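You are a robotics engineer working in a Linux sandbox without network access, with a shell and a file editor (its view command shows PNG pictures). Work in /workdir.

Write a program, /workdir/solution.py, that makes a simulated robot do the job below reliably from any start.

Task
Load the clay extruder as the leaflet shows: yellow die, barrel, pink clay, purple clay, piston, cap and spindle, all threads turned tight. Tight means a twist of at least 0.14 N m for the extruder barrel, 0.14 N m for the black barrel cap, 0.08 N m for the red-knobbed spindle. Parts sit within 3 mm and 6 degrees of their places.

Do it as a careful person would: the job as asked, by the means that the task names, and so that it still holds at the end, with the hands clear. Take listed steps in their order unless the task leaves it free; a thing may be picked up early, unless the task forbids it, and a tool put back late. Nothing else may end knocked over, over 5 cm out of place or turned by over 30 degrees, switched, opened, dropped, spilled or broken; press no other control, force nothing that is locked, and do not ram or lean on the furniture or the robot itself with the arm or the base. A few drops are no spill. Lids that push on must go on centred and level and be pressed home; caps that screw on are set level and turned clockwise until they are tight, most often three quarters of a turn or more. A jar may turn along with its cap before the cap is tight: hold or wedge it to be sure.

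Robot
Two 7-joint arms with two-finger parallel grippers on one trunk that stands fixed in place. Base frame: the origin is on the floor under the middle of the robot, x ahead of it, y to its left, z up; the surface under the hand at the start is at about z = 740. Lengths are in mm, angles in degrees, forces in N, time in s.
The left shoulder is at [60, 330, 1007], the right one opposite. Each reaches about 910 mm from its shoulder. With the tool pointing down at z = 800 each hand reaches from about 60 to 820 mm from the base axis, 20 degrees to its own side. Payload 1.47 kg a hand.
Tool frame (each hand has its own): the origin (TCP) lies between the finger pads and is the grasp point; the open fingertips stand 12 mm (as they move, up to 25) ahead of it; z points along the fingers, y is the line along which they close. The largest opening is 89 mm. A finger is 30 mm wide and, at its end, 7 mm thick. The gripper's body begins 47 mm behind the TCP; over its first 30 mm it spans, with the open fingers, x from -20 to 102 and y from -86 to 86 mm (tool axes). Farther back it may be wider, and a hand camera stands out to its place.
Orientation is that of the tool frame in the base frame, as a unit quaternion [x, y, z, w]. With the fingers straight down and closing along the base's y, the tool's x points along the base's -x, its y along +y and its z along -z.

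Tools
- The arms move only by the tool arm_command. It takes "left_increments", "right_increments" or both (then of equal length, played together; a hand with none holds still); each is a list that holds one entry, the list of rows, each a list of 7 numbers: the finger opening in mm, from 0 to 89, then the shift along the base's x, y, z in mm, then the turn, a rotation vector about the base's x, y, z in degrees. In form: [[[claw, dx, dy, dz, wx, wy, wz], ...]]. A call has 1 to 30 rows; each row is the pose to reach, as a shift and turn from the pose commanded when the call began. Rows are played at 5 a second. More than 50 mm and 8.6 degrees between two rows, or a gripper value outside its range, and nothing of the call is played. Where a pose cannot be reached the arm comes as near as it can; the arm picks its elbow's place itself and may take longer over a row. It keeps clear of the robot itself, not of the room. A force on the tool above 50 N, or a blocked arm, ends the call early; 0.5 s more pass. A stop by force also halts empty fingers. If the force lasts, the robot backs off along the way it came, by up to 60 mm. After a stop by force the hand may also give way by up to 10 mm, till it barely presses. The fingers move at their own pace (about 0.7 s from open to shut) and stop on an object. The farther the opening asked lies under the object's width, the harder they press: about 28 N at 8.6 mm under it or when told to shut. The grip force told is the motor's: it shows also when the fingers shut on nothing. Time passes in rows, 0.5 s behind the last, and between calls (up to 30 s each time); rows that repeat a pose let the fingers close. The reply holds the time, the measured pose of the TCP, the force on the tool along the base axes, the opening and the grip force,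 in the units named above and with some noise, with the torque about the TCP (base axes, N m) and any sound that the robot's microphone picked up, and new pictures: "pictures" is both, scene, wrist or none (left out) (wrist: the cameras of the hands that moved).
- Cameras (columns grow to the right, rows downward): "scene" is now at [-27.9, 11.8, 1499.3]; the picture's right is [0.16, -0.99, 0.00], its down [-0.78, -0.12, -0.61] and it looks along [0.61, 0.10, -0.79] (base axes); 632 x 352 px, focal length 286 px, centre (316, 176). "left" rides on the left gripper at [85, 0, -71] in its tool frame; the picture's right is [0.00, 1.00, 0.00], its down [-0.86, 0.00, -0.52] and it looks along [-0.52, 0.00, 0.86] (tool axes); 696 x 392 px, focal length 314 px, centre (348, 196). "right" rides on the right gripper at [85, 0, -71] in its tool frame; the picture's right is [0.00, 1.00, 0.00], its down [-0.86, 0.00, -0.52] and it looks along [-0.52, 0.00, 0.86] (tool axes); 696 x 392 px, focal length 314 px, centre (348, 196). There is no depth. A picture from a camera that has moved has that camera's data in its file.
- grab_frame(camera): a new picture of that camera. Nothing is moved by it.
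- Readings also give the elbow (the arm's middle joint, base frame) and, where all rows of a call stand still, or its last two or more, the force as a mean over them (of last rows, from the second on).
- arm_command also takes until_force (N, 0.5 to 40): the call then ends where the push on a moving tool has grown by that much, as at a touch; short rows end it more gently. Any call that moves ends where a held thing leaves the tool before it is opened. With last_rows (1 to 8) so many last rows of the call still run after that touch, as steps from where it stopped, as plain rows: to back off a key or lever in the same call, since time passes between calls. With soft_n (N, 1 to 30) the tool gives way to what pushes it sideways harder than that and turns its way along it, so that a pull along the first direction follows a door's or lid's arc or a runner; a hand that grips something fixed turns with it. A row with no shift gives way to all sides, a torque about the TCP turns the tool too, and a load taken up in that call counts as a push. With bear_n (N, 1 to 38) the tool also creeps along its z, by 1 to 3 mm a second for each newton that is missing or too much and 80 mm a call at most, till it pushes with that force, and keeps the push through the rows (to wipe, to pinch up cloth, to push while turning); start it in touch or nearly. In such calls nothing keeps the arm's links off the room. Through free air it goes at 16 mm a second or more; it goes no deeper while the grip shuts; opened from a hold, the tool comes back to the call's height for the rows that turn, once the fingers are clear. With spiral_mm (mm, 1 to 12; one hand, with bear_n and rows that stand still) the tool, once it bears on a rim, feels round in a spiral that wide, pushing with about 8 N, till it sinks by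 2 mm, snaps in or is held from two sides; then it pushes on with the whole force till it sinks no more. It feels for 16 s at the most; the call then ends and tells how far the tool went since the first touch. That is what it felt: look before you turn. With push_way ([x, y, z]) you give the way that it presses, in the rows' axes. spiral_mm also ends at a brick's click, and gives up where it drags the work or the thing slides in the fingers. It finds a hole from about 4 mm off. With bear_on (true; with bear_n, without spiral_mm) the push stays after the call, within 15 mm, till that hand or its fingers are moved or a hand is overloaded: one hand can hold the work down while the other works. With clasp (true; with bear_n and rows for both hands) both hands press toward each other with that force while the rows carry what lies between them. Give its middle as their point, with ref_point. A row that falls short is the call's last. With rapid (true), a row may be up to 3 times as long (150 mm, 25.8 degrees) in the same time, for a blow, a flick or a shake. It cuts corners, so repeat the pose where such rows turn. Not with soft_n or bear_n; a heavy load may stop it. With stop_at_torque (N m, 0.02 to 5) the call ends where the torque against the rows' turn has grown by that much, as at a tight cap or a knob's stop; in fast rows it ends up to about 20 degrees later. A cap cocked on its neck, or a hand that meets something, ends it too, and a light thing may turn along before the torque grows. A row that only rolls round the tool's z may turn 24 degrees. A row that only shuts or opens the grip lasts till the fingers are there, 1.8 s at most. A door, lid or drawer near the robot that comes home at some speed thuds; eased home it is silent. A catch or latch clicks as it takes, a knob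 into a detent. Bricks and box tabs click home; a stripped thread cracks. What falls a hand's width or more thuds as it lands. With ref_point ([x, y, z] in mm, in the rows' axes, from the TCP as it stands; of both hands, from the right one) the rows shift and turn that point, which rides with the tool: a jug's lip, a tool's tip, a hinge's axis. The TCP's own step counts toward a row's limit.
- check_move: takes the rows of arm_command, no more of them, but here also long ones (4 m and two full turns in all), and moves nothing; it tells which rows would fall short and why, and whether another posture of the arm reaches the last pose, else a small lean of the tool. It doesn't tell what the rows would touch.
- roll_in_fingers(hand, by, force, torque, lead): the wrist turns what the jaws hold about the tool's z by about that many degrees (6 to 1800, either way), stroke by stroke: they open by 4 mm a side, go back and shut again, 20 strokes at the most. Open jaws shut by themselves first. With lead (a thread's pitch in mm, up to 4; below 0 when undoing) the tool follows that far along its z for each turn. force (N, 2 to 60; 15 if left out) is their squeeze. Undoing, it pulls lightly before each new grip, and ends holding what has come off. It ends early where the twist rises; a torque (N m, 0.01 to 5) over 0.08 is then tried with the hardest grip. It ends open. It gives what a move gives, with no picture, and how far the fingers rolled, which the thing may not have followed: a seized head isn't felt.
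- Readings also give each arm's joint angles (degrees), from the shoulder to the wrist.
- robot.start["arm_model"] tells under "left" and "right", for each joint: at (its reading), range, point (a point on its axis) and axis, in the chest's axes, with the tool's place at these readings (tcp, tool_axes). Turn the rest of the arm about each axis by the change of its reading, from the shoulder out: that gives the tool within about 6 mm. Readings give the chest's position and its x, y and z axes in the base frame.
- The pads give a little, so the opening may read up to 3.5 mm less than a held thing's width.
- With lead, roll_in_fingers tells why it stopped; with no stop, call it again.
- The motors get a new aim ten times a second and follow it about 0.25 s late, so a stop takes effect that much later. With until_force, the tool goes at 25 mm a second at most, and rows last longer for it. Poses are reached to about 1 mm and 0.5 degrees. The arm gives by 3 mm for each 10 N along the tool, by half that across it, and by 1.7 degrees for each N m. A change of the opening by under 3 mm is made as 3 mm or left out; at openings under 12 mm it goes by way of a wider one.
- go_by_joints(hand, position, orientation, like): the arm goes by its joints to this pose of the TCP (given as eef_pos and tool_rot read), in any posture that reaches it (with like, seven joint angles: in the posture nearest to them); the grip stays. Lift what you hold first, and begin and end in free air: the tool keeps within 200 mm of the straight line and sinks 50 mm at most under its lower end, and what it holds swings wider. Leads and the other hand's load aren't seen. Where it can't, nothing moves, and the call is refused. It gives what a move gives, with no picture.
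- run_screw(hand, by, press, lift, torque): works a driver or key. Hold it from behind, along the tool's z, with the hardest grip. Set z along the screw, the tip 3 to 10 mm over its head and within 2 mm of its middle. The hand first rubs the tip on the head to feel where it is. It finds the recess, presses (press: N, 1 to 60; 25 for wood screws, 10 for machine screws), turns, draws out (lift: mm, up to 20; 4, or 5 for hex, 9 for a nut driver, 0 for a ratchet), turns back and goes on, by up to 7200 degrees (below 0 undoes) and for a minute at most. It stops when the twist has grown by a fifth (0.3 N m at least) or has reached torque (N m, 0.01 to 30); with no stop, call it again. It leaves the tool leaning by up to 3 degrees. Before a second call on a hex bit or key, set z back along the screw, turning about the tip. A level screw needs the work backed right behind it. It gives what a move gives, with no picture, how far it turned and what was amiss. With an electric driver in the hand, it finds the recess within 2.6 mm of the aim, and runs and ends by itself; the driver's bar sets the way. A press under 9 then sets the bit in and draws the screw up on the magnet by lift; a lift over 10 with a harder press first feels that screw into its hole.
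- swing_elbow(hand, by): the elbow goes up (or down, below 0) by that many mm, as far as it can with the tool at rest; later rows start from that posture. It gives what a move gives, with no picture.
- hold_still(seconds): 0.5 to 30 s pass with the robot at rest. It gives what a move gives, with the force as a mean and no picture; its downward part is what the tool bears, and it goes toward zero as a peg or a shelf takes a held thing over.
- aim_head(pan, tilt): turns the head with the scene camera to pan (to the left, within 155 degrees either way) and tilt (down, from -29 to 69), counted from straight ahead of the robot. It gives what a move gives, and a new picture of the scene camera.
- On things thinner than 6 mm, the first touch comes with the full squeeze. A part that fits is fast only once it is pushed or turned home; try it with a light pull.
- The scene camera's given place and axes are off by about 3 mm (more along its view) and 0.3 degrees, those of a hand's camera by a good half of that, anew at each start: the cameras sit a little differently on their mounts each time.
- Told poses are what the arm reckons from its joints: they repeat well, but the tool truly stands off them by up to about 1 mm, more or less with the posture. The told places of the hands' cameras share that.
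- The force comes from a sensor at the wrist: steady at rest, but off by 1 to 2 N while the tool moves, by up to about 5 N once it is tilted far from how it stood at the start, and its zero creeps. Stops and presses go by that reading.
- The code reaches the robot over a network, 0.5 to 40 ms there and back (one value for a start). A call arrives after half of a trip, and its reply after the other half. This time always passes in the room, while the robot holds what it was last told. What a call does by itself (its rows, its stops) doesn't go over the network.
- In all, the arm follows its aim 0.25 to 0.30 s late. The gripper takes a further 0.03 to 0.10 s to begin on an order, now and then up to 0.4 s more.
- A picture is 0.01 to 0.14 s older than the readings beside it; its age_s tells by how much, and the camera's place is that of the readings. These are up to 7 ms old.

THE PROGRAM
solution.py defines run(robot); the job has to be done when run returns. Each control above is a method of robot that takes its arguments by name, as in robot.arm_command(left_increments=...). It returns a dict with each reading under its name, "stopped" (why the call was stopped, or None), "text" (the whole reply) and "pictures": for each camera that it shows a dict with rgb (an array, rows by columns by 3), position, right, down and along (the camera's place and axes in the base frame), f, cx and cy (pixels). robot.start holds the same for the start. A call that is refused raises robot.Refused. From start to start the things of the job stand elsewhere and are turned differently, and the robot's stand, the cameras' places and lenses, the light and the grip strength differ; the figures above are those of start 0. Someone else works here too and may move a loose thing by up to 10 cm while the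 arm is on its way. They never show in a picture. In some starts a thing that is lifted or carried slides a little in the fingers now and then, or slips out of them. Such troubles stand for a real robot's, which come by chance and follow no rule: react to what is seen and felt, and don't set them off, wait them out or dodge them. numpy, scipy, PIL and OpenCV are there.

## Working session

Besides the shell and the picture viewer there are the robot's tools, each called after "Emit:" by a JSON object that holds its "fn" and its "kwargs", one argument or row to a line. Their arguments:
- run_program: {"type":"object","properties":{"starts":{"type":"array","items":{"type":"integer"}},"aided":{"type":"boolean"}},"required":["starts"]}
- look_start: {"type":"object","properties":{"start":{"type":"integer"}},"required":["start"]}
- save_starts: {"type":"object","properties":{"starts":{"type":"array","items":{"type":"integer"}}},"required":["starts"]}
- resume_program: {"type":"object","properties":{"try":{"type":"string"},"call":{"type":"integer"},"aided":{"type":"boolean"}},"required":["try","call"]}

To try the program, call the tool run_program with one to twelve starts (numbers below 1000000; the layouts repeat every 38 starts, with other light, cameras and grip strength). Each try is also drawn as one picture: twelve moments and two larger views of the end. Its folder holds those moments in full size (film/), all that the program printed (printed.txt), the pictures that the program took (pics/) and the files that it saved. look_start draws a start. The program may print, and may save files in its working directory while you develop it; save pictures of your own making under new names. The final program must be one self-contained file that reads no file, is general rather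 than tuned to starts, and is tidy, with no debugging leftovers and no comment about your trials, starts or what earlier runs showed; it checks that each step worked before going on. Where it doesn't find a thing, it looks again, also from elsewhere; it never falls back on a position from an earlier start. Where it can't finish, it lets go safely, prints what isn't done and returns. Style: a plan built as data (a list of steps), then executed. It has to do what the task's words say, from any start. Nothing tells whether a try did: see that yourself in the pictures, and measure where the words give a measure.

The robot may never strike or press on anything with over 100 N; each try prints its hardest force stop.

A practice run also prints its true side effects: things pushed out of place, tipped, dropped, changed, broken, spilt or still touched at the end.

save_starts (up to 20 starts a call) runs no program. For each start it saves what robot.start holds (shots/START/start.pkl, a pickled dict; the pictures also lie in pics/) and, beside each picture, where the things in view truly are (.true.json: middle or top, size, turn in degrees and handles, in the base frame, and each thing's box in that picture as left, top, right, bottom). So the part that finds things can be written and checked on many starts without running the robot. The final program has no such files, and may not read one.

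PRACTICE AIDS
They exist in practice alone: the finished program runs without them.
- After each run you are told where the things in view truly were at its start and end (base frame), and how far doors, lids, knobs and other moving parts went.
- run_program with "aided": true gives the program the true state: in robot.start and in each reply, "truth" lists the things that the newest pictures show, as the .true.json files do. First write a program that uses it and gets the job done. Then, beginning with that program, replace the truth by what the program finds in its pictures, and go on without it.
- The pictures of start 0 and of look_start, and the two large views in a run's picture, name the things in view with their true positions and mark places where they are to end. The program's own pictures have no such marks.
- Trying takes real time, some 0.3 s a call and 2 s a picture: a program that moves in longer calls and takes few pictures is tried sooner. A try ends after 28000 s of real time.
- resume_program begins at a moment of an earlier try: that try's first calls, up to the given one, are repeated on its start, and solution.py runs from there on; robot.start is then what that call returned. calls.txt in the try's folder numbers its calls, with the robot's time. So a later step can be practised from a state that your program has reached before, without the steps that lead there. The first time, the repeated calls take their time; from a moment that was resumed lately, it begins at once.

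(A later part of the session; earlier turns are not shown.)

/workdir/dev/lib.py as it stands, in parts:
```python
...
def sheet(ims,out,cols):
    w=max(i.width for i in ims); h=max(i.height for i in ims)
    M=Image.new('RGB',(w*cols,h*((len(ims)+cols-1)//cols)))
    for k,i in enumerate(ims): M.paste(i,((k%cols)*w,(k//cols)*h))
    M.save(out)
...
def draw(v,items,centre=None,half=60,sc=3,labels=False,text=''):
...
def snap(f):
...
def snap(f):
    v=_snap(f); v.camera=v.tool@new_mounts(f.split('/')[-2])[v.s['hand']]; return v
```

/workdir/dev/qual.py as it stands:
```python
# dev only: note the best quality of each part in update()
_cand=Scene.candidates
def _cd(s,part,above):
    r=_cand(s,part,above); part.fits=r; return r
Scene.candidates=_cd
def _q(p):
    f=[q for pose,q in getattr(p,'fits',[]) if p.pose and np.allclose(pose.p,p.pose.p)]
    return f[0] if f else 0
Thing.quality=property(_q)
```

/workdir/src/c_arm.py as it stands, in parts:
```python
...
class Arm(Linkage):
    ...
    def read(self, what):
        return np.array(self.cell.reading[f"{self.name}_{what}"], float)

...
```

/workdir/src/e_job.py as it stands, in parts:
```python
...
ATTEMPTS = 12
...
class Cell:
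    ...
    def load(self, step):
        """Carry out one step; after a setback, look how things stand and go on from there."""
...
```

Emit:
{"fn": "run_program", "kwargs": {
  "starts": [228,229,230,231,232,233,234,235,237,238,239,240],
  "aided": true
}}

```text
start 228: the program ran to its end; ended at 1590 s after 642 calls; force stops 0; side effects: none; picture: runs/043_start228/film.png
truly, at the start (base frame, mm): yellow hair die middle [697.0, 182.0, 754.0], turned 118.0 degrees; pink clay slug middle [479.0, 169.0, 760.0], turned -135.0 degrees; purple clay slug middle [418.0, 139.0, 751.0], turned -155.0 degrees; brass piston middle [487.0, -95.0, 757.0], turned 167.0 degrees; extruder barrel middle [755.0, 133.0, 765.0], turned 45.0 degrees; black barrel cap middle [471.0, 106.0, 758.0], turned 99.0 degrees; red-knobbed spindle middle [742.0, -124.0, 755.0], turned 160.0 degrees; extruder stand middle [581.0, 100.0, 783.0], turned -90.0 degrees; brown work board middle [595.0, 100.0, 759.0], turned -90.0 degrees
truly, at the end (base frame, mm): extruder barrel middle [575.0, 100.0, 847.0], turned 1.0 degrees; black barrel cap middle [575.0, 100.0, 888.0], turned -161.0 degrees; red-knobbed spindle middle [575.0, 100.0, 920.0], turned -157.0 degrees; green rope die middle [640.0, 255.0, 754.0], turned -90.0 degrees; clay doughnut middle [540.0, 680.0, 749.0], turned 90.0 degrees; red ribbon die middle [695.0, 285.0, 754.0], turned -90.0 degrees
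Loaded: yellow die.
Loaded: barrel.
Loaded: pink clay.
DROP purple clay
Setback: the purple clay slipped out of the fingers.
Loaded: purple clay.
Setback: the fingers did not close on the piston.
Loaded: piston.
Loaded: cap.
DROP spindle
Setback: the spindle slipped out of the fingers.
Loaded: spindle.

start 229: the program ran to its end; ended at 3777 s after 2102 calls; force stops 0; side effects: none; picture: runs/043_start229/film.png
truly, at the start (base frame, mm): yellow hair die middle [736.0, 251.0, 754.0], turned 10.0 degrees; pink clay slug middle [528.0, 335.0, 760.0], turned 30.0 degrees; purple clay slug middle [457.0, 79.0, 760.0], turned 6.0 degrees; brass piston middle [460.0, 130.0, 757.0], turned -75.0 degrees; extruder barrel middle [700.0, 157.0, 768.0], turned -57.0 degrees; black barrel cap middle [504.0, 387.0, 758.0], turned 4.0 degrees; red-knobbed spindle middle [708.0, -154.0, 760.0], turned 15.0 degrees; green rope die middle [640.0, 255.0, 754.0], turned -90.0 degrees; extruder stand middle [581.0, 100.0, 783.0], turned -90.0 degrees; red ribbon die middle [695.0, 285.0, 754.0], turned -90.0 degrees; brown work board middle [595.0, 100.0, 759.0], turned -90.0 degrees
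truly, at the end (base frame, mm): extruder barrel middle [575.0, 100.0, 847.0], turned 118.0 degrees; black barrel cap middle [504.0, 387.0, 758.0], turned 4.0 degrees; red-knobbed spindle middle [708.0, -154.0, 760.0], turned 15.0 degrees; clay doughnut middle [539.0, 681.0, 749.0], turned 89.0 degrees
DROP yellow die
Setback: the yellow die slipped out of the fingers.
Loaded: yellow die.
Loaded: barrel.
DROP pink clay
Setback: the pink clay slipped out of the fingers.
Loaded: pink clay.
Loaded: purple clay.
DROP piston
Setback: the piston slipped out of the fingers.
Setback: the piston does not show from close by.
Setback: the fingers met something on the way to the piston.
Setback: the piston does not show from close by.
Setback: the fingers did not close on the piston.
Setback: the fingers met something on the way to the piston.
Setback: the piston is no longer where it was.
Setback: the fingers met something on the way to the piston.
Setback: the fingers met something on the way to the piston.
Setback: the piston does not show from close by.
Setback: the fingers met something on the way to the piston.
Setback: the piston does not show from close by.
Giving up: the piston could not be loaded. Not done: piston, cap, spindle.

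start 230: the program ran to its end; ended at 1236 s after 493 calls; force stops 0; side effects: none; picture: runs/043_start230/film.png
truly, at the start (base frame, mm): yellow hair die middle [689.0, 210.0, 754.0], turned -117.0 degrees; pink clay slug middle [588.0, 389.0, 760.0], turned 57.0 degrees; purple clay slug middle [471.0, 7.0, 751.0], turned 68.0 degrees; brass piston middle [592.0, -66.0, 757.0], turned -130.0 degrees; extruder barrel middle [775.0, -5.0, 768.0], turned 100.0 degrees; black barrel cap middle [518.0, 329.0, 758.0], turned 131.0 degrees; red-knobbed spindle middle [659.0, -200.0, 755.0], turned 77.0 degrees; extruder stand middle [631.0, 100.0, 783.0], turned -90.0 degrees; brown work board middle [645.0, 100.0, 759.0], turned -90.0 degrees; green rope die middle [690.0, 255.0, 754.0], turned -90.0 degrees
truly, at the end (base frame, mm): extruder barrel middle [625.0, 100.0, 847.0], turned 107.0 degrees; black barrel cap middle [625.0, 100.0, 888.0], turned 163.0 degrees; red-knobbed spindle middle [625.0, 100.0, 920.0], turned 41.0 degrees; clay doughnut middle [590.0, 680.0, 749.0], turned 90.0 degrees; green rope die middle [690.0, 255.0, 754.0], turned -90.0 degrees
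Loaded: yellow die.
Loaded: barrel.
Loaded: pink clay.
Loaded: purple clay.
Loaded: piston.
Loaded: cap.
Loaded: spindle.

start 231: the program ran to its end; ended at 1780 s after 748 calls; force stops 0; side effects: none; picture: runs/043_start231/film.png
truly, at the start (base frame, mm): yellow hair die middle [658.0, 209.0, 754.0], turned -21.0 degrees; pink clay slug middle [466.0, 19.0, 760.0], turned -4.0 degrees; purple clay slug middle [459.0, 120.0, 760.0], turned -61.0 degrees; brass piston middle [449.0, -79.0, 757.0], turned 128.0 degrees; extruder barrel middle [697.0, 9.0, 768.0], turned 11.0 degrees; black barrel cap middle [534.0, 383.0, 758.0], turned 124.0 degrees; red-knobbed spindle middle [712.0, -170.0, 760.0], turned -87.0 degrees; green rope die middle [640.0, 255.0, 754.0], turned -90.0 degrees; extruder stand middle [581.0, 100.0, 783.0], turned -90.0 degrees; brown work board middle [595.0, 100.0, 759.0], turned -90.0 degrees; red ribbon die middle [695.0, 285.0, 754.0], turned -90.0 degrees
truly, at the end (base frame, mm): extruder barrel middle [575.0, 101.0, 847.0], turned -133.0 degrees; black barrel cap middle [575.0, 101.0, 888.0], turned -35.0 degrees; red-knobbed spindle middle [575.0, 101.0, 920.0], turned 44.0 degrees; green rope die middle [640.0, 255.0, 754.0], turned -90.0 degrees; clay doughnut middle [540.0, 680.0, 749.0], turned 90.0 degrees; red ribbon die middle [695.0, 285.0, 754.0], turned -90.0 degrees
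DROP yellow die
Setback: the yellow die slipped out of the fingers.
Loaded: yellow die.
DROP barrel
Setback: the barrel slipped out of the fingers.
Loaded: barrel.
DROP pink clay
Setback: the pink clay slipped out of the fingers.
Loaded: pink clay.
DROP purple clay
Setback: the purple clay slipped out of the fingers.
Loaded: purple clay.
Loaded: piston.
Loaded: cap.
DROP spindle
Setback: the spindle slipped out of the fingers.
Loaded: spindle.

start 232: the program ran to its end; ended at 6518 s after 3514 calls; force stops 0; side effects: none; picture: runs/043_start232/film.png
truly, at the start (base frame, mm): yellow hair die middle [593.0, 227.0, 754.0], turned 39.0 degrees; pink clay slug middle [473.0, 94.0, 760.0], turned 75.0 degrees; purple clay slug middle [530.0, -154.0, 760.0], turned 60.0 degrees; brass piston middle [423.0, 207.0, 750.0], turned 88.0 degrees; extruder barrel middle [722.0, 151.0, 768.0], turned 58.0 degrees; black barrel cap middle [462.0, 152.0, 758.0], turned -117.0 degrees; red-knobbed spindle middle [640.0, -209.0, 756.0], turned -59.0 degrees; extruder stand middle [581.0, 100.0, 783.0], turned -90.0 degrees; green rope die middle [640.0, 255.0, 754.0], turned -90.0 degrees; brown work board middle [595.0, 100.0, 759.0], turned -90.0 degrees; red ribbon die middle [695.0, 285.0, 754.0], turned -90.0 degrees
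truly, at the end (base frame, mm): yellow hair die middle [575.0, 101.0, 819.0], turned -13.0 degrees; pink clay slug middle [473.0, 94.0, 760.0], turned 75.0 degrees; purple clay slug middle [530.0, -154.0, 760.0], turned 60.0 degrees; brass piston middle [423.0, 207.0, 750.0], turned 88.0 degrees; extruder barrel middle [667.0, 110.0, 791.0], turned -93.0 degrees; black barrel cap middle [462.0, 152.0, 758.0], turned -117.0 degrees; red-knobbed spindle middle [640.0, -209.0, 756.0], turned -59.0 degrees; clay doughnut middle [540.0, 680.0, 749.0], turned 90.0 degrees
DROP yellow die
Setback: the yellow die slipped out of the fingers.
Loaded: yellow die.
DROP barrel
Setback: the barrel slipped out of the fingers.
Setback: the barrel does not show from close by.
Setback: the barrel does not show from close by.
Setback: the barrel does not show from close by.
Setback: the barrel does not show from close by.
Setback: the barrel does not show from close by.
Setback: the barrel does not show from close by.
Setback: the barrel does not show from close by.
Setback: the barrel does not show from close by.
Setback: the barrel does not show from close by.
Setback: the barrel does not show from close by.
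Setback: the barrel does not show from close by.
Giving up: the barrel could not be loaded. Not done: barrel, pink clay, purple clay, piston, cap, spindle.

start 233: the program ran to its end; ended at 1559 s after 631 calls; force stops 0; side effects: none; picture: runs/043_start233/film.png
truly, at the start (base frame, mm): yellow hair die middle [751.0, 111.0, 751.0], turned 44.0 degrees; pink clay slug middle [479.0, -189.0, 760.0], turned 126.0 degrees; purple clay slug middle [450.0, -132.0, 760.0], turned 29.0 degrees; brass piston middle [458.0, -42.0, 757.0], turned 4.0 degrees; extruder barrel middle [727.0, -279.0, 768.0], turned -37.0 degrees; black barrel cap middle [469.0, 10.0, 758.0], turned 21.0 degrees; red-knobbed spindle middle [580.0, -294.0, 760.0], turned 62.0 degrees; extruder stand middle [581.0, -50.0, 783.0], turned -90.0 degrees; brown work board middle [595.0, -50.0, 759.0], turned -90.0 degrees; green rope die middle [640.0, 105.0, 754.0], turned -90.0 degrees
truly, at the end (base frame, mm): brass piston middle [574.0, -49.0, 877.0], turned -58.0 degrees; extruder barrel middle [574.0, -49.0, 847.0], turned 173.0 degrees; black barrel cap middle [574.0, -49.0, 888.0], turned -14.0 degrees; red-knobbed spindle middle [574.0, -49.0, 920.0], turned 83.0 degrees; clay doughnut middle [540.0, 530.0, 749.0], turned 90.0 degrees; charm tin middle [550.0, 620.0, 750.0], turned -100.0 degrees
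DROP yellow die
Setback: the yellow die slipped out of the fingers.
Loaded: yellow die.
Loaded: barrel.
Loaded: pink clay.
Loaded: purple clay.
Loaded: piston.
DROP cap
Setback: the cap slipped out of the fingers.
Loaded: cap.
Loaded: spindle.

start 234: the program ran to its end; ended at 1435 s after 598 calls; force stops 0; side effects: none; picture: runs/043_start234/film.png
truly, at the start (base frame, mm): yellow hair die middle [726.0, 112.0, 754.0], turned -174.0 degrees; pink clay slug middle [499.0, -78.0, 760.0], turned -83.0 degrees; purple clay slug middle [488.0, 93.0, 760.0], turned -124.0 degrees; brass piston middle [429.0, -112.0, 750.0], turned -90.0 degrees; extruder barrel middle [720.0, -147.0, 768.0], turned 93.0 degrees; black barrel cap middle [446.0, 144.0, 758.0], turned -57.0 degrees; red-knobbed spindle middle [653.0, -294.0, 751.0], turned 10.0 degrees; extruder stand middle [581.0, 50.0, 783.0], turned -90.0 degrees; green rope die middle [640.0, 205.0, 754.0], turned -90.0 degrees; brown work board middle [595.0, 50.0, 759.0], turned -90.0 degrees; red ribbon die middle [695.0, 235.0, 754.0], turned -90.0 degrees
truly, at the end (base frame, mm): extruder barrel middle [575.0, 50.0, 847.0], turned -161.0 degrees; black barrel cap middle [575.0, 50.0, 888.0], turned -41.0 degrees; red-knobbed spindle middle [575.0, 50.0, 920.0], turned -116.0 degrees; clay doughnut middle [540.0, 630.0, 749.0], turned 90.0 degrees; green rope die middle [640.0, 205.0, 754.0], turned -90.0 degrees; charm tin middle [550.0, 720.0, 750.0], turned -100.0 degrees
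Loaded: yellow die.
DROP barrel
Setback: the barrel slipped out of the fingers.
Loaded: barrel.
Loaded: pink clay.
DROP purple clay
Setback: the purple clay slipped out of the fingers.
Loaded: purple clay.
Loaded: piston.
Loaded: cap.
Loaded: spindle.

start 235: the program ran to its end; ended at 1561 s after 632 calls; force stops 0; side effects: none; picture: runs/043_start235/film.png
truly, at the start (base frame, mm): yellow hair die middle [720.0, 30.0, 754.0], turned -8.0 degrees; pink clay slug middle [501.0, -188.0, 760.0], turned -116.0 degrees; purple clay slug middle [503.0, -95.0, 760.0], turned -94.0 degrees; brass piston middle [455.0, -209.0, 757.0], turned 60.0 degrees; extruder barrel middle [694.0, -137.0, 768.0], turned 2.0 degrees; black barrel cap middle [429.0, -136.0, 754.0], turned -178.0 degrees; red-knobbed spindle middle [604.0, -344.0, 760.0], turned -72.0 degrees; green rope die middle [640.0, 55.0, 754.0], turned -90.0 degrees; extruder stand middle [581.0, -100.0, 783.0], turned -90.0 degrees; red ribbon die middle [695.0, 85.0, 754.0], turned -90.0 degrees; brown work board middle [595.0, -100.0, 759.0], turned -90.0 degrees
truly, at the end (base frame, mm): extruder barrel middle [575.0, -100.0, 847.0], turned -71.0 degrees; black barrel cap middle [575.0, -100.0, 888.0], turned 58.0 degrees; red-knobbed spindle middle [575.0, -100.0, 920.0], turned 113.0 degrees; clay doughnut middle [540.0, 480.0, 749.0], turned 90.0 degrees; charm tin middle [550.0, 570.0, 750.0], turned -100.0 degrees
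DROP yellow die
Setback: the yellow die slipped out of the fingers.
Loaded: yellow die.
Loaded: barrel.
Loaded: pink clay.
DROP purple clay
Setback: the purple clay slipped out of the fingers.
Loaded: purple clay.
Loaded: piston.
Loaded: cap.
DROP spindle
Setback: the spindle slipped out of the fingers.
Loaded: spindle.

start 237: the program ran to its end; ended at 1866 s after 790 calls; force stops 0; side effects: none; picture: runs/043_start237/film.png
truly, at the start (base frame, mm): yellow hair die middle [750.0, 131.0, 752.0], turned -87.0 degrees; pink clay slug middle [462.0, 35.0, 760.0], turned 83.0 degrees; purple clay slug middle [420.0, -129.0, 751.0], turned 51.0 degrees; brass piston middle [424.0, -174.0, 748.0], turned 165.0 degrees; extruder barrel middle [711.0, -94.0, 768.0], turned -92.0 degrees; black barrel cap middle [454.0, 88.0, 758.0], turned 40.0 degrees; red-knobbed spindle middle [609.0, -379.0, 751.0], turned -49.0 degrees; extruder stand middle [581.0, -50.0, 783.0], turned -90.0 degrees; green rope die middle [640.0, 105.0, 754.0], turned -90.0 degrees; brown work board middle [595.0, -50.0, 759.0], turned -90.0 degrees
truly, at the end (base frame, mm): extruder barrel middle [575.0, -49.0, 847.0], turned -179.0 degrees; black barrel cap middle [575.0, -49.0, 888.0], turned -100.0 degrees; red-knobbed spindle middle [575.0, -49.0, 920.0], turned -3.0 degrees; clay doughnut middle [540.0, 530.0, 749.0], turned 90.0 degrees; charm tin middle [550.0, 620.0, 750.0], turned -100.0 degrees
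Loaded: yellow die.
Setback: the barrel does not sit right.
Loaded: barrel.
Loaded: pink clay.
Loaded: purple clay.
Setback: the piston does not sit right.
Setback: the piston is stuck.
Loaded: piston.
DROP cap
Setback: the cap slipped out of the fingers.
Setback: the cap does not go in this way round.
Loaded: cap.
Loaded: spindle.

start 238: the program ran to its end; ended at 1905 s after 806 calls; force stops 0; side effects: none; picture: runs/043_start238/film.png
truly, at the start (base frame, mm): yellow hair die middle [744.0, 144.0, 754.0], turned -158.0 degrees; pink clay slug middle [463.0, -150.0, 760.0], turned -137.0 degrees; purple clay slug middle [456.0, 41.0, 760.0], turned -38.0 degrees; brass piston middle [502.0, 161.0, 757.0], turned -143.0 degrees; extruder barrel middle [616.0, -140.0, 768.0], turned 36.0 degrees; black barrel cap middle [430.0, 201.0, 754.0], turned 82.0 degrees; red-knobbed spindle middle [610.0, -206.0, 760.0], turned -60.0 degrees; extruder stand middle [581.0, 50.0, 783.0], turned -90.0 degrees; green rope die middle [640.0, 205.0, 754.0], turned -90.0 degrees; brown work board middle [595.0, 50.0, 759.0], turned -90.0 degrees; red ribbon die middle [695.0, 235.0, 754.0], turned -90.0 degrees
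truly, at the end (base frame, mm): extruder barrel middle [575.0, 51.0, 847.0], turned -61.0 degrees; black barrel cap middle [575.0, 51.0, 888.0], turned -119.0 degrees; red-knobbed spindle middle [575.0, 51.0, 920.0], turned 135.0 degrees; clay doughnut middle [540.0, 630.0, 749.0], turned 90.0 degrees; green rope die middle [640.0, 205.0, 754.0], turned -90.0 degrees; charm tin middle [550.0, 720.0, 750.0], turned -100.0 degrees
DROP yellow die
Setback: the yellow die slipped out of the fingers.
Loaded: yellow die.
Loaded: barrel.
DROP pink clay
Setback: the pink clay slipped out of the fingers.
Loaded: pink clay.
Loaded: purple clay.
Loaded: piston.
DROP cap
Setback: the cap slipped out of the fingers.
Setback: the cap does not go in this way round.
Loaded: cap.
Loaded: spindle.

start 239: the program ran to its end; ended at 1706 s after 695 calls; force stops 0; side effects: none; picture: runs/043_start239/film.png
truly, at the start (base frame, mm): yellow hair die middle [743.0, 69.0, 754.0], turned -85.0 degrees; pink clay slug middle [452.0, -88.0, 760.0], turned 29.0 degrees; purple clay slug middle [450.0, -179.0, 760.0], turned -154.0 degrees; brass piston middle [491.0, -58.0, 757.0], turned -94.0 degrees; extruder barrel middle [699.0, -257.0, 768.0], turned 142.0 degrees; black barrel cap middle [472.0, 20.0, 758.0], turned 6.0 degrees; red-knobbed spindle middle [612.0, -331.0, 760.0], turned 171.0 degrees; extruder stand middle [581.0, -50.0, 783.0], turned -90.0 degrees; brown work board middle [595.0, -50.0, 759.0], turned -90.0 degrees; green rope die middle [640.0, 105.0, 754.0], turned -90.0 degrees; red ribbon die middle [695.0, 135.0, 754.0], turned -90.0 degrees
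truly, at the end (base frame, mm): extruder barrel middle [574.0, -49.0, 847.0], turned -146.0 degrees; black barrel cap middle [574.0, -49.0, 888.0], turned -140.0 degrees; red-knobbed spindle middle [574.0, -49.0, 920.0], turned 120.0 degrees; clay doughnut middle [540.0, 530.0, 749.0], turned 90.0 degrees; charm tin middle [550.0, 620.0, 750.0], turned -100.0 degrees
Loaded: yellow die.
DROP barrel
Setback: the barrel slipped out of the fingers.
Loaded: barrel.
DROP pink clay
Setback: the pink clay slipped out of the fingers.
Loaded: pink clay.
Loaded: purple clay.
Loaded: piston.
Loaded: cap.
Loaded: spindle.

start 240: the program ran to its end; ended at 1364 s after 540 calls; force stops 0; side effects: none; picture: runs/043_start240/film.png
truly, at the start (base frame, mm): yellow hair die middle [642.0, 116.0, 754.0], turned -61.0 degrees; pink clay slug middle [515.0, -195.0, 760.0], turned -60.0 degrees; purple clay slug middle [503.0, -78.0, 760.0], turned 119.0 degrees; brass piston middle [604.0, 14.0, 757.0], turned 104.0 degrees; extruder barrel middle [732.0, -196.0, 768.0], turned -86.0 degrees; black barrel cap middle [502.0, 145.0, 758.0], turned -163.0 degrees; red-knobbed spindle middle [670.0, -388.0, 755.0], turned -16.0 degrees; extruder stand middle [631.0, -100.0, 783.0], turned -90.0 degrees; brown work board middle [645.0, -100.0, 759.0], turned -90.0 degrees; green rope die middle [690.0, 55.0, 754.0], turned -90.0 degrees
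truly, at the end (base frame, mm): extruder barrel middle [626.0, -100.0, 847.0], turned -170.0 degrees; black barrel cap middle [626.0, -100.0, 888.0], turned 36.0 degrees; red-knobbed spindle middle [626.0, -100.0, 920.0], turned -90.0 degrees; clay doughnut middle [590.0, 480.0, 749.0], turned 90.0 degrees; charm tin middle [600.0, 570.0, 750.0], turned -100.0 degrees
DROP yellow die
Setback: the yellow die slipped out of the fingers.
Loaded: yellow die.
Loaded: barrel.
Loaded: pink clay.
Loaded: purple clay.
Loaded: piston.
Loaded: cap.
Loaded: spindle.
```

```bash
cd /workdir && cp old/solution_041.py solution.py
```

```text
(no output)
```

```bash
cd /workdir
echo == 229; grep -v "^\[.*\]       \|fits" runs/043_start229/log.txt | sed -n '/DROP piston/,$p' | cut -c1-230 | head -40; echo == 232;  grep -v "^\[.*\]       \|fits" runs/043_start232/log.txt | sed -n '/DROP barrel/,$p' | cut -c1-230 | head -14; echo == 237; grep -v "^\[.*\]       " runs/043_start237/log.txt | grep -A22 "STEP 1\|STEP 4" | cut -c1-200
```

```text
== 229
[349 821s cpu151] DROP piston at [458.6 130.1 936.1]
[351 825s cpu151] FAILED in insert the piston slipped out of the fingers
[359 837s cpu153] inspect None None true ([575.0, 106.0, 769.0], 0) stand [575.6  99.4 817.1]
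[450 978s cpu175] survey {'piston': '0.47', 'cap': '0.93', 'spindle': '0.71', 'green die': '0.77', 'red die': '0.82'} stand [575.9  99.6 817. ] t0.0 leaf [789.2 133.3 740. ] t22.0
[554 1160s cpu198] survey {'piston': '0.45', 'cap': '0.93', 'spindle': '0.74', 'green die': '0.87', 'red die': '0.88'} stand [575.3  99.6 817. ] t0.0 leaf [789.2 133.2 740. ] t22.0
[656 1339s cpu219] survey {'piston': '0.60', 'cap': '0.93', 'spindle': '0.74', 'green die': '0.79', 'red die': '0.79'} stand [575.9  99.5 817. ] t0.0 leaf [789.5 133.8 740. ] t22.0
[666 1366s cpu221] FAILED in locate the piston does not show from close by
[672 1375s cpu222] inspect None None true ([575.0, 106.0, 769.0], 0) stand [575.2  99.6 817.1]
[765 1517s cpu242] survey {'piston': '0.60', 'cap': '0.91', 'spindle': '0.73', 'green die': '0.79', 'red die': '0.82'} stand [576. 100. 817.] t0.0 leaf [789.6 133.6 740. ] t22.0
[775 1546s cpu243] locate piston [536.4 668.9 750.8] t94.0 q0.36 true ([575.0, 106.0, 769.0], 0) lost []
[775 1546s cpu247] grasp True left c180 lean4 pit90 w19 o16 h[16.  0. 20.]
[783 1561s cpu248]    stand-off q0.22 [ 0.2  0.2 -0. ]
[784 1564s cpu248] FAILED in pick the fingers met something on the way to the piston
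[884 1714s cpu269] survey {'piston': '0.43', 'cap': '0.87', 'spindle': '0.70', 'green die': '0.77', 'red die': '0.76'} stand [575.4  99.2 817. ] t0.0 leaf [789.4 133.3 740. ] t22.0
[988 1884s cpu291] survey {'piston': '0.45', 'cap': '0.91', 'spindle': '0.74', 'green die': '0.77', 'red die': '0.73'} stand [575.9  99.  817. ] t0.0 leaf [789.1 133.4 740. ] t22.0
[996 1910s cpu292] FAILED in locate the piston does not show from close by
[1091 2058s cpu311] survey {'piston': '0.61', 'cap': '0.90', 'spindle': '0.73', 'green die': '0.85', 'red die': '0.88'} stand [575.5 100.  817. ] t0.0 leaf [789.5 134.  740. ] t22.0
[1191 2225s cpu333] survey {'piston': '0.60', 'cap': '0.91', 'spindle': '0.73', 'green die': '0.78', 'red die': '0.80'} stand [575.8  99.5 817. ] t0.0 leaf [789.2 133.1 740. ] t22.0
[1200 2252s cpu335] locate piston [538.1 672.1 749.1] t3.8 q0.38 true ([575.0, 106.0, 769.0], 0) lost []
[1200 2252s cpu337] grasp True left c120 lean4 pit0 w19 o16 h[ 0.  0. 25.]
[1205 2261s cpu337]    stand-off q0.51 [-0.2  0.1  0. ]
[1207 2266s cpu337] FAILED in pick the fingers did not close on the piston
[1308 2424s cpu359] survey {'piston': '0.54', 'cap': '0.91', 'spindle': '0.71', 'green die': '0.72', 'red die': '0.72'} stand [575.6  99.4 817. ] t0.0 leaf [789.  133.2 740. ] t22.0
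[1319 2453s cpu360] locate piston [535.5 667.5 749.9] t92.2 q0.36 true ([575.0, 106.0, 769.0], 0) lost []
[1319 2453s cpu363] grasp True left c178 lean2 pit90 w19 o16 h[16.  0. 20.]
[1326 2467s cpu363]    stand-off q0.16 [ 0.   0.5 -0. ]
[1327 2470s cpu363] FAILED in pick the fingers met something on the way to the piston
[1426 2627s cpu385] survey {'piston': '0.63', 'cap': '0.91', 'spindle': '0.69', 'green die': '0.84', 'red die': '0.88'} stand [575.5  99.5 817. ] t0.0 leaf [789.2 133.5 740. ] t22.0
[1435 2652s cpu386] locate piston [535.6 667.  749.4] t95.5 q0.34 true ([575.0, 106.0, 769.0], 0) lost []
[1435 2652s cpu388] grasp True left c176 lean9 pit105 w19 o16 h[15.5  0.  24.1]
[1439 2660s cpu389]    stand-off q0.19 [ 0.2  0.3 -0. ]
[1439 2660s cpu389] FAILED in pick the piston is no longer where it was
[1538 2811s cpu410] survey {'piston': '0.56', 'cap': '0.90', 'spindle': '0.72', 'green die': '0.78', 'red die': '0.74'} stand [575.9  99.4 817. ] t0.0 leaf [789.9 134.  740. ] t22.0
[1547 2837s cpu411] locate piston [535.1 671.2 746.4] t5.3 q0.30 true ([575.0, 106.0, 769.0], 0) lost []
[1547 2837s cpu413] grasp True left c128 lean5 pit0 w19 o16 h[ 0.   0.  25.8]
[1551 2847s cpu413]    stand-off q0.33 [ 0.1  0.4 -0. ]
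[1552 2850s cpu413] FAILED in pick the fingers met something on the way to the piston
[1559 2861s cpu414] locate piston [536.3 671.6 746.8] t5.6 q0.34 true ([575.0, 106.0, 769.0], 0) lost []
[1559 2861s cpu416] grasp True left c128 lean6 pit0 w19 o16 h[ 0.  0. 25.]
[1563 2871s cpu416]    stand-off q0.35 [-0.3 -0.6  0. ]
== 232
[142 313s cpu80] DROP barrel at [669.5 131.4 898.7]
[144 317s cpu80] FAILED in insert the barrel slipped out of the fingers
[151 327s cpu82] inspect None None true ([667.0, 110.0, 791.0], 51) stand [575.6  99.5 817. ]
[242 481s cpu119] survey {'barrel': '0.61', 'pink clay': '0.83', 'purple clay': '0.78', 'piston': '0.78', 'cap': '0.86', 'spindle': '0.75', 'green die': '0.83', 'red die': '0.83'} stand [575.9 100.  817. ] t0.0 leaf [783.2 114.9 7
[343 671s cpu154] survey {'barrel': '0.59', 'pink clay': '0.82', 'purple clay': '0.77', 'piston': '0.71', 'cap': '0.82', 'spindle': '0.72', 'green die': '0.75', 'red die': '0.79'} stand [576.   99.9 817. ] t0.0 leaf [783.2 115.3 7
[444 858s cpu190] survey {'barrel': '0.61', 'pink clay': '0.81', 'purple clay': '0.74', 'piston': '0.73', 'cap': '0.82', 'spindle': '0.70', 'green die': '0.75', 'red die': '0.76'} stand [575.9 100.1 817. ] t0.0 leaf [783.4 115.3 7
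[452 888s cpu192] FAILED in locate the barrel does not show from close by
[462 908s cpu193] inspect None None true ([667.0, 110.0, 791.0], 51) stand [575.7  99.6 817. ]
[553 1058s cpu225] survey {'barrel': '0.58', 'pink clay': '0.85', 'purple clay': '0.83', 'piston': '0.77', 'cap': '0.88', 'spindle': '0.76', 'green die': '0.80', 'red die': '0.79'} stand [576.2 100.3 817. ] t0.0 leaf [783.1 115.6 
[652 1241s cpu259] survey {'barrel': '0.51', 'pink clay': '0.81', 'purple clay': '0.75', 'piston': '0.74', 'cap': '0.81', 'spindle': '0.71', 'green die': '0.81', 'red die': '0.82'} stand [576.2  99.7 817. ] t0.0 leaf [783.3 115.3 
[751 1420s cpu291] survey {'barrel': '0.60', 'pink clay': '0.84', 'purple clay': '0.80', 'piston': '0.73', 'cap': '0.86', 'spindle': '0.69', 'green die': '0.81', 'red die': '0.80'} stand [575.9  99.9 817. ] t0.0 leaf [783.1 115.1 
[759 1450s cpu293] FAILED in locate the barrel does not show from close by
[769 1472s cpu294] inspect None None true ([667.0, 110.0, 791.0], 51) stand [575.7  99.5 817. ]
[860 1626s cpu325] survey {'barrel': '0.53', 'pink clay': '0.82', 'purple clay': '0.75', 'piston': '0.74', 'cap': '0.79', 'spindle': '0.68', 'green die': '0.79', 'red die': '0.78'} stand [575.6  99.5 817. ] t0.0 leaf [782.9 115.  
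== 237
[79 170s cpu28] ==== STEP 1 barrel
[85 180s cpu32] locate barrel [711.2 -92.7 768.1] t96.0 q0.77 true ([711.0, -94.0, 768.0], 96) lost []
[85 180s cpu33] grasp True right c119 lean16 pit90 w29 o16 h[10.1  0.  19.7]
[90 193s cpu34]    stand-off q0.69 [-0.2 -0.5  0. ]
[93 200s cpu34] picked barrel w 28.8 27.9 hold [10.3 -0.1 19.6] [-57.3   0.    0.2]
[108 231s cpu36]    fits 0.75 0.71 0.53 0.70 0.70 0.27 0.30
[108 231s cpu36] watch [575.1 -48.4 875.4] t0.3 true ([575.0, -49.0, 875.0], 0) hold [11.2  0.1 19.4] [-57.3   0.    0.3] stand [575.  -48.6 817. ] ([581.0, -50.0, 783.0], 0)
[111 237s cpu36] enter True [-0.2  0.1  0.5]
[129 268s cpu39]    fits 0.39 0.39 0.16 0.18 0.14 0.22
[129 268s cpu39] inspect None None true ([575.0, -50.0, 853.0], 0) stand [575.8 -46.8 817. ]
[136 280s cpu41]    fits 0.45 0.46 0.15 0.15 0.23 0.27
[136 280s cpu41] inspect 6.836908871161086 [575.3 -48.5 853.8] t0.2 true ([575.0, -50.0, 853.0], 0) stand [575.8 -48.  817. ]
[146 359s cpu42]    roll ['fingers rolled: 900.0', 'strokes: 7']
[147 371s cpu42]    roll ['fingers rolled: 1.0', 'strokes: 2', 'stopped: the twist at the wrist rose to the torque asked for']
[150 376s cpu42] tighten True
[160 393s cpu44]    fits 0.47 0.48 0.20 0.10 0.16 0.24
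[160 393s cpu44] inspect 1.1779154523065927 [575.1 -48.4 848.2] t0.5 true ([575.0, -50.0, 847.0], 0) stand [575.5 -48.  817. ]
[160 393s cpu44] ==== STEP 2 pink clay
[170 415s cpu46] locate pink clay [461.8  35.5 760.2] t0.0 q0.93 true ([462.0, 35.0, 760.0], 0) lost []
[170 415s cpu58] grasp True right c49 lean0 pit0 w19 o16 h[-0.  -0.  23.7]
[178 448s cpu58]    stand-off q0.97 [ 0.   0.2 -0. ]
[181 456s cpu58] picked pink clay w 18.7 18.1 hold [ 0.1  0.4 24. ] [ -0.1  -0.2 -57.3]
[195 488s cpu61]    fits 0.92 0.88 0.63 0.87 0.85 0.88 0.86
--
[259 620s cpu77] ==== STEP 4 piston
[267 638s cpu78] locate piston [ 424.3 -173.7  748.3] t0.0 q0.80 true ([424.0, -174.0, 748.0], 0) lost []
[267 638s cpu85] grasp True right c104 lean0 pit0 w19 o16 h[ 0.  0. 25.]
[273 654s cpu85]    stand-off q0.86 [ 0.6 -0.1 -0. ]
[276 661s cpu85] picked piston w 19.6 27.6 hold [ 0.3  0.1 25.2] [  0.2   0.1 -57.3]
[289 688s cpu88]    fits 0.90 0.87 0.42 0.83 0.87 0.87 0.87
[289 688s cpu88] watch [577.  -49.3 905.5] t0.3 true ([577.0, -50.0, 906.0], 0) hold [ 0.1  0.1 26.8] [  0.2   0.3 -57.3] stand [574.8 -49.3 817.2] ([581.0, -50.0, 783.0], 0)
[299 705s cpu88] enter True [-0.3  0.1 -2.6]
[313 730s cpu89]    fits 0.68 -0.00 0.45 0.40 0.55 0.70
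[313 730s cpu89] inspect None [576.1 -49.  889.1] t17.4 true ([575.0, -50.0, 889.0], 1) stand [576.4 -48.7 817. ]
[318 738s cpu91]    fits 0.68 -0.00 0.56 0.38 0.60 0.70
[318 738s cpu91] inspect None [575.7 -49.1 889.7] t18.3 true ([575.0, -50.0, 889.0], 1) stand [576.8 -48.4 817. ]
[318 738s cpu127] grasp True right c182 lean3 pit15 w19 o16 h[ 2.1  0.  27.7]
[323 775s cpu127]    stand-off q0.60 [-0.3  0.3  0. ]
[329 786s cpu127] FAILED in pick the piston is stuck
[337 800s cpu128]    fits 0.65 -0.00 0.57 0.30 0.45 0.56
[337 800s cpu128] inspect 13.088117347500656 [573.6 -48.9 890.1] t3.4 true ([574.0, -50.0, 889.0], 2) stand [573.5 -46.9 817. ]
[372 861s cpu130]    fits -0.01 -0.00 -0.08 -0.10 -0.10 -0.09
[372 861s cpu130] inspect 0.0 [576.3 -47.7 877. ] t0.0 true ([575.0, -49.0, 877.0], 1) stand [576.3 -47.7 817. ]
[372 861s cpu130] ==== STEP 5 cap
[380 881s cpu132] locate cap [453.9  88.5 758.8] t0.0 q0.98 true ([454.0, 88.0, 758.0], 0) lost []
[380 881s cpu139] grasp True left c42 lean0 pit0 w38 o16 h[ 0.   0.  19.2]
[384 896s cpu140]    stand-off q0.88 [-0.1 -0.1  0. ]
```

```bash
cd /workdir
cat > dev/g4.py <<'E'
exec(open('/workdir/dev/lib.py').read())
import os
def after(run,call,n):
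    out=[]
    for f in sorted(glob.glob(f'/workdir/runs/{run}/snap_*')):
        if pickle.load(open(f,'rb'))['call']>call: out.append(f)
        if len(out)==n: break
    return out
if __name__=='__main__':
    ims=[]
    for run,call,c in(('043_start229',351,[575,106,775]),('043_start232',144,[650,110,790])):
        fs=after(run,call,14); print([os.path.basename(f)[5:-4] for f in fs])
        for f in fs[:6]:
            v=snap(f); ims.append(draw(v,[],centre=c,half=85,sc=1.5,text=os.path.basename(f)[5:-4]))
    fs=after('043_start237',300,4); print(fs)
    for f in fs:
        v=snap(f); ims.append(draw(v,[],centre=[575,-49,885],half=42,sc=3,text=os.path.basename(f)[5:-4]))
    sheet(ims,'v/a.png',6)
E
python dev/g4.py
```

```text
['055_inspect', '056_inspect', '057_survey', '058_survey', '059_survey', '060_survey', '061_survey', '062_survey', '063_survey', '064_survey', '065_survey', '066_survey', '067_survey', '068_survey']
['023_inspect', '024_inspect', '025_survey', '026_survey', '027_survey', '028_survey', '029_survey', '030_survey', '031_survey', '032_survey', '033_survey', '034_survey', '035_survey', '036_survey']
['/workdir/runs/043_start237/snap_041_inspect.pkl', '/workdir/runs/043_start237/snap_042_inspect.pkl', '/workdir/runs/043_start237/snap_043_inspect.pkl', '/workdir/runs/043_start237/snap_044_inspect.pkl']
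```

View /workdir/v/a.png

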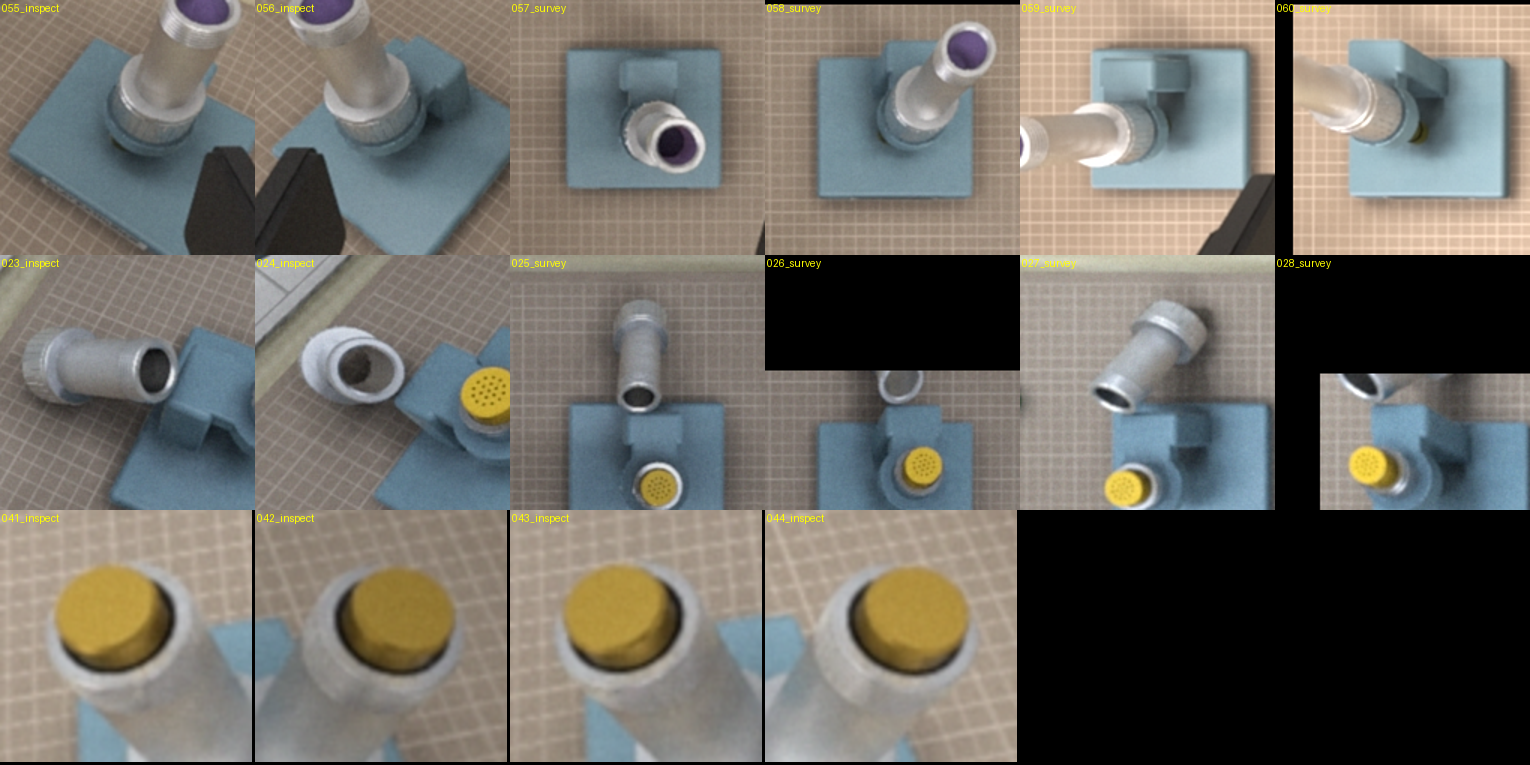

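```bash
cd /workdir; ls; cmp solution.py old/solution_041.py && echo same; wc -l src/*
```

```text
__pycache__
dev
lg
mk
mkd
old
pics
runs
shots
solution.py
src
start0
tab.py
tab.txt
tab2.py
v
same
  112 src/a_geometry.py
  127 src/b1_models.py
  205 src/b2_vision.py
  261 src/b3_scene.py
  390 src/c_arm.py
  153 src/d_plan.py
  334 src/e_job.py
 1582 total
```

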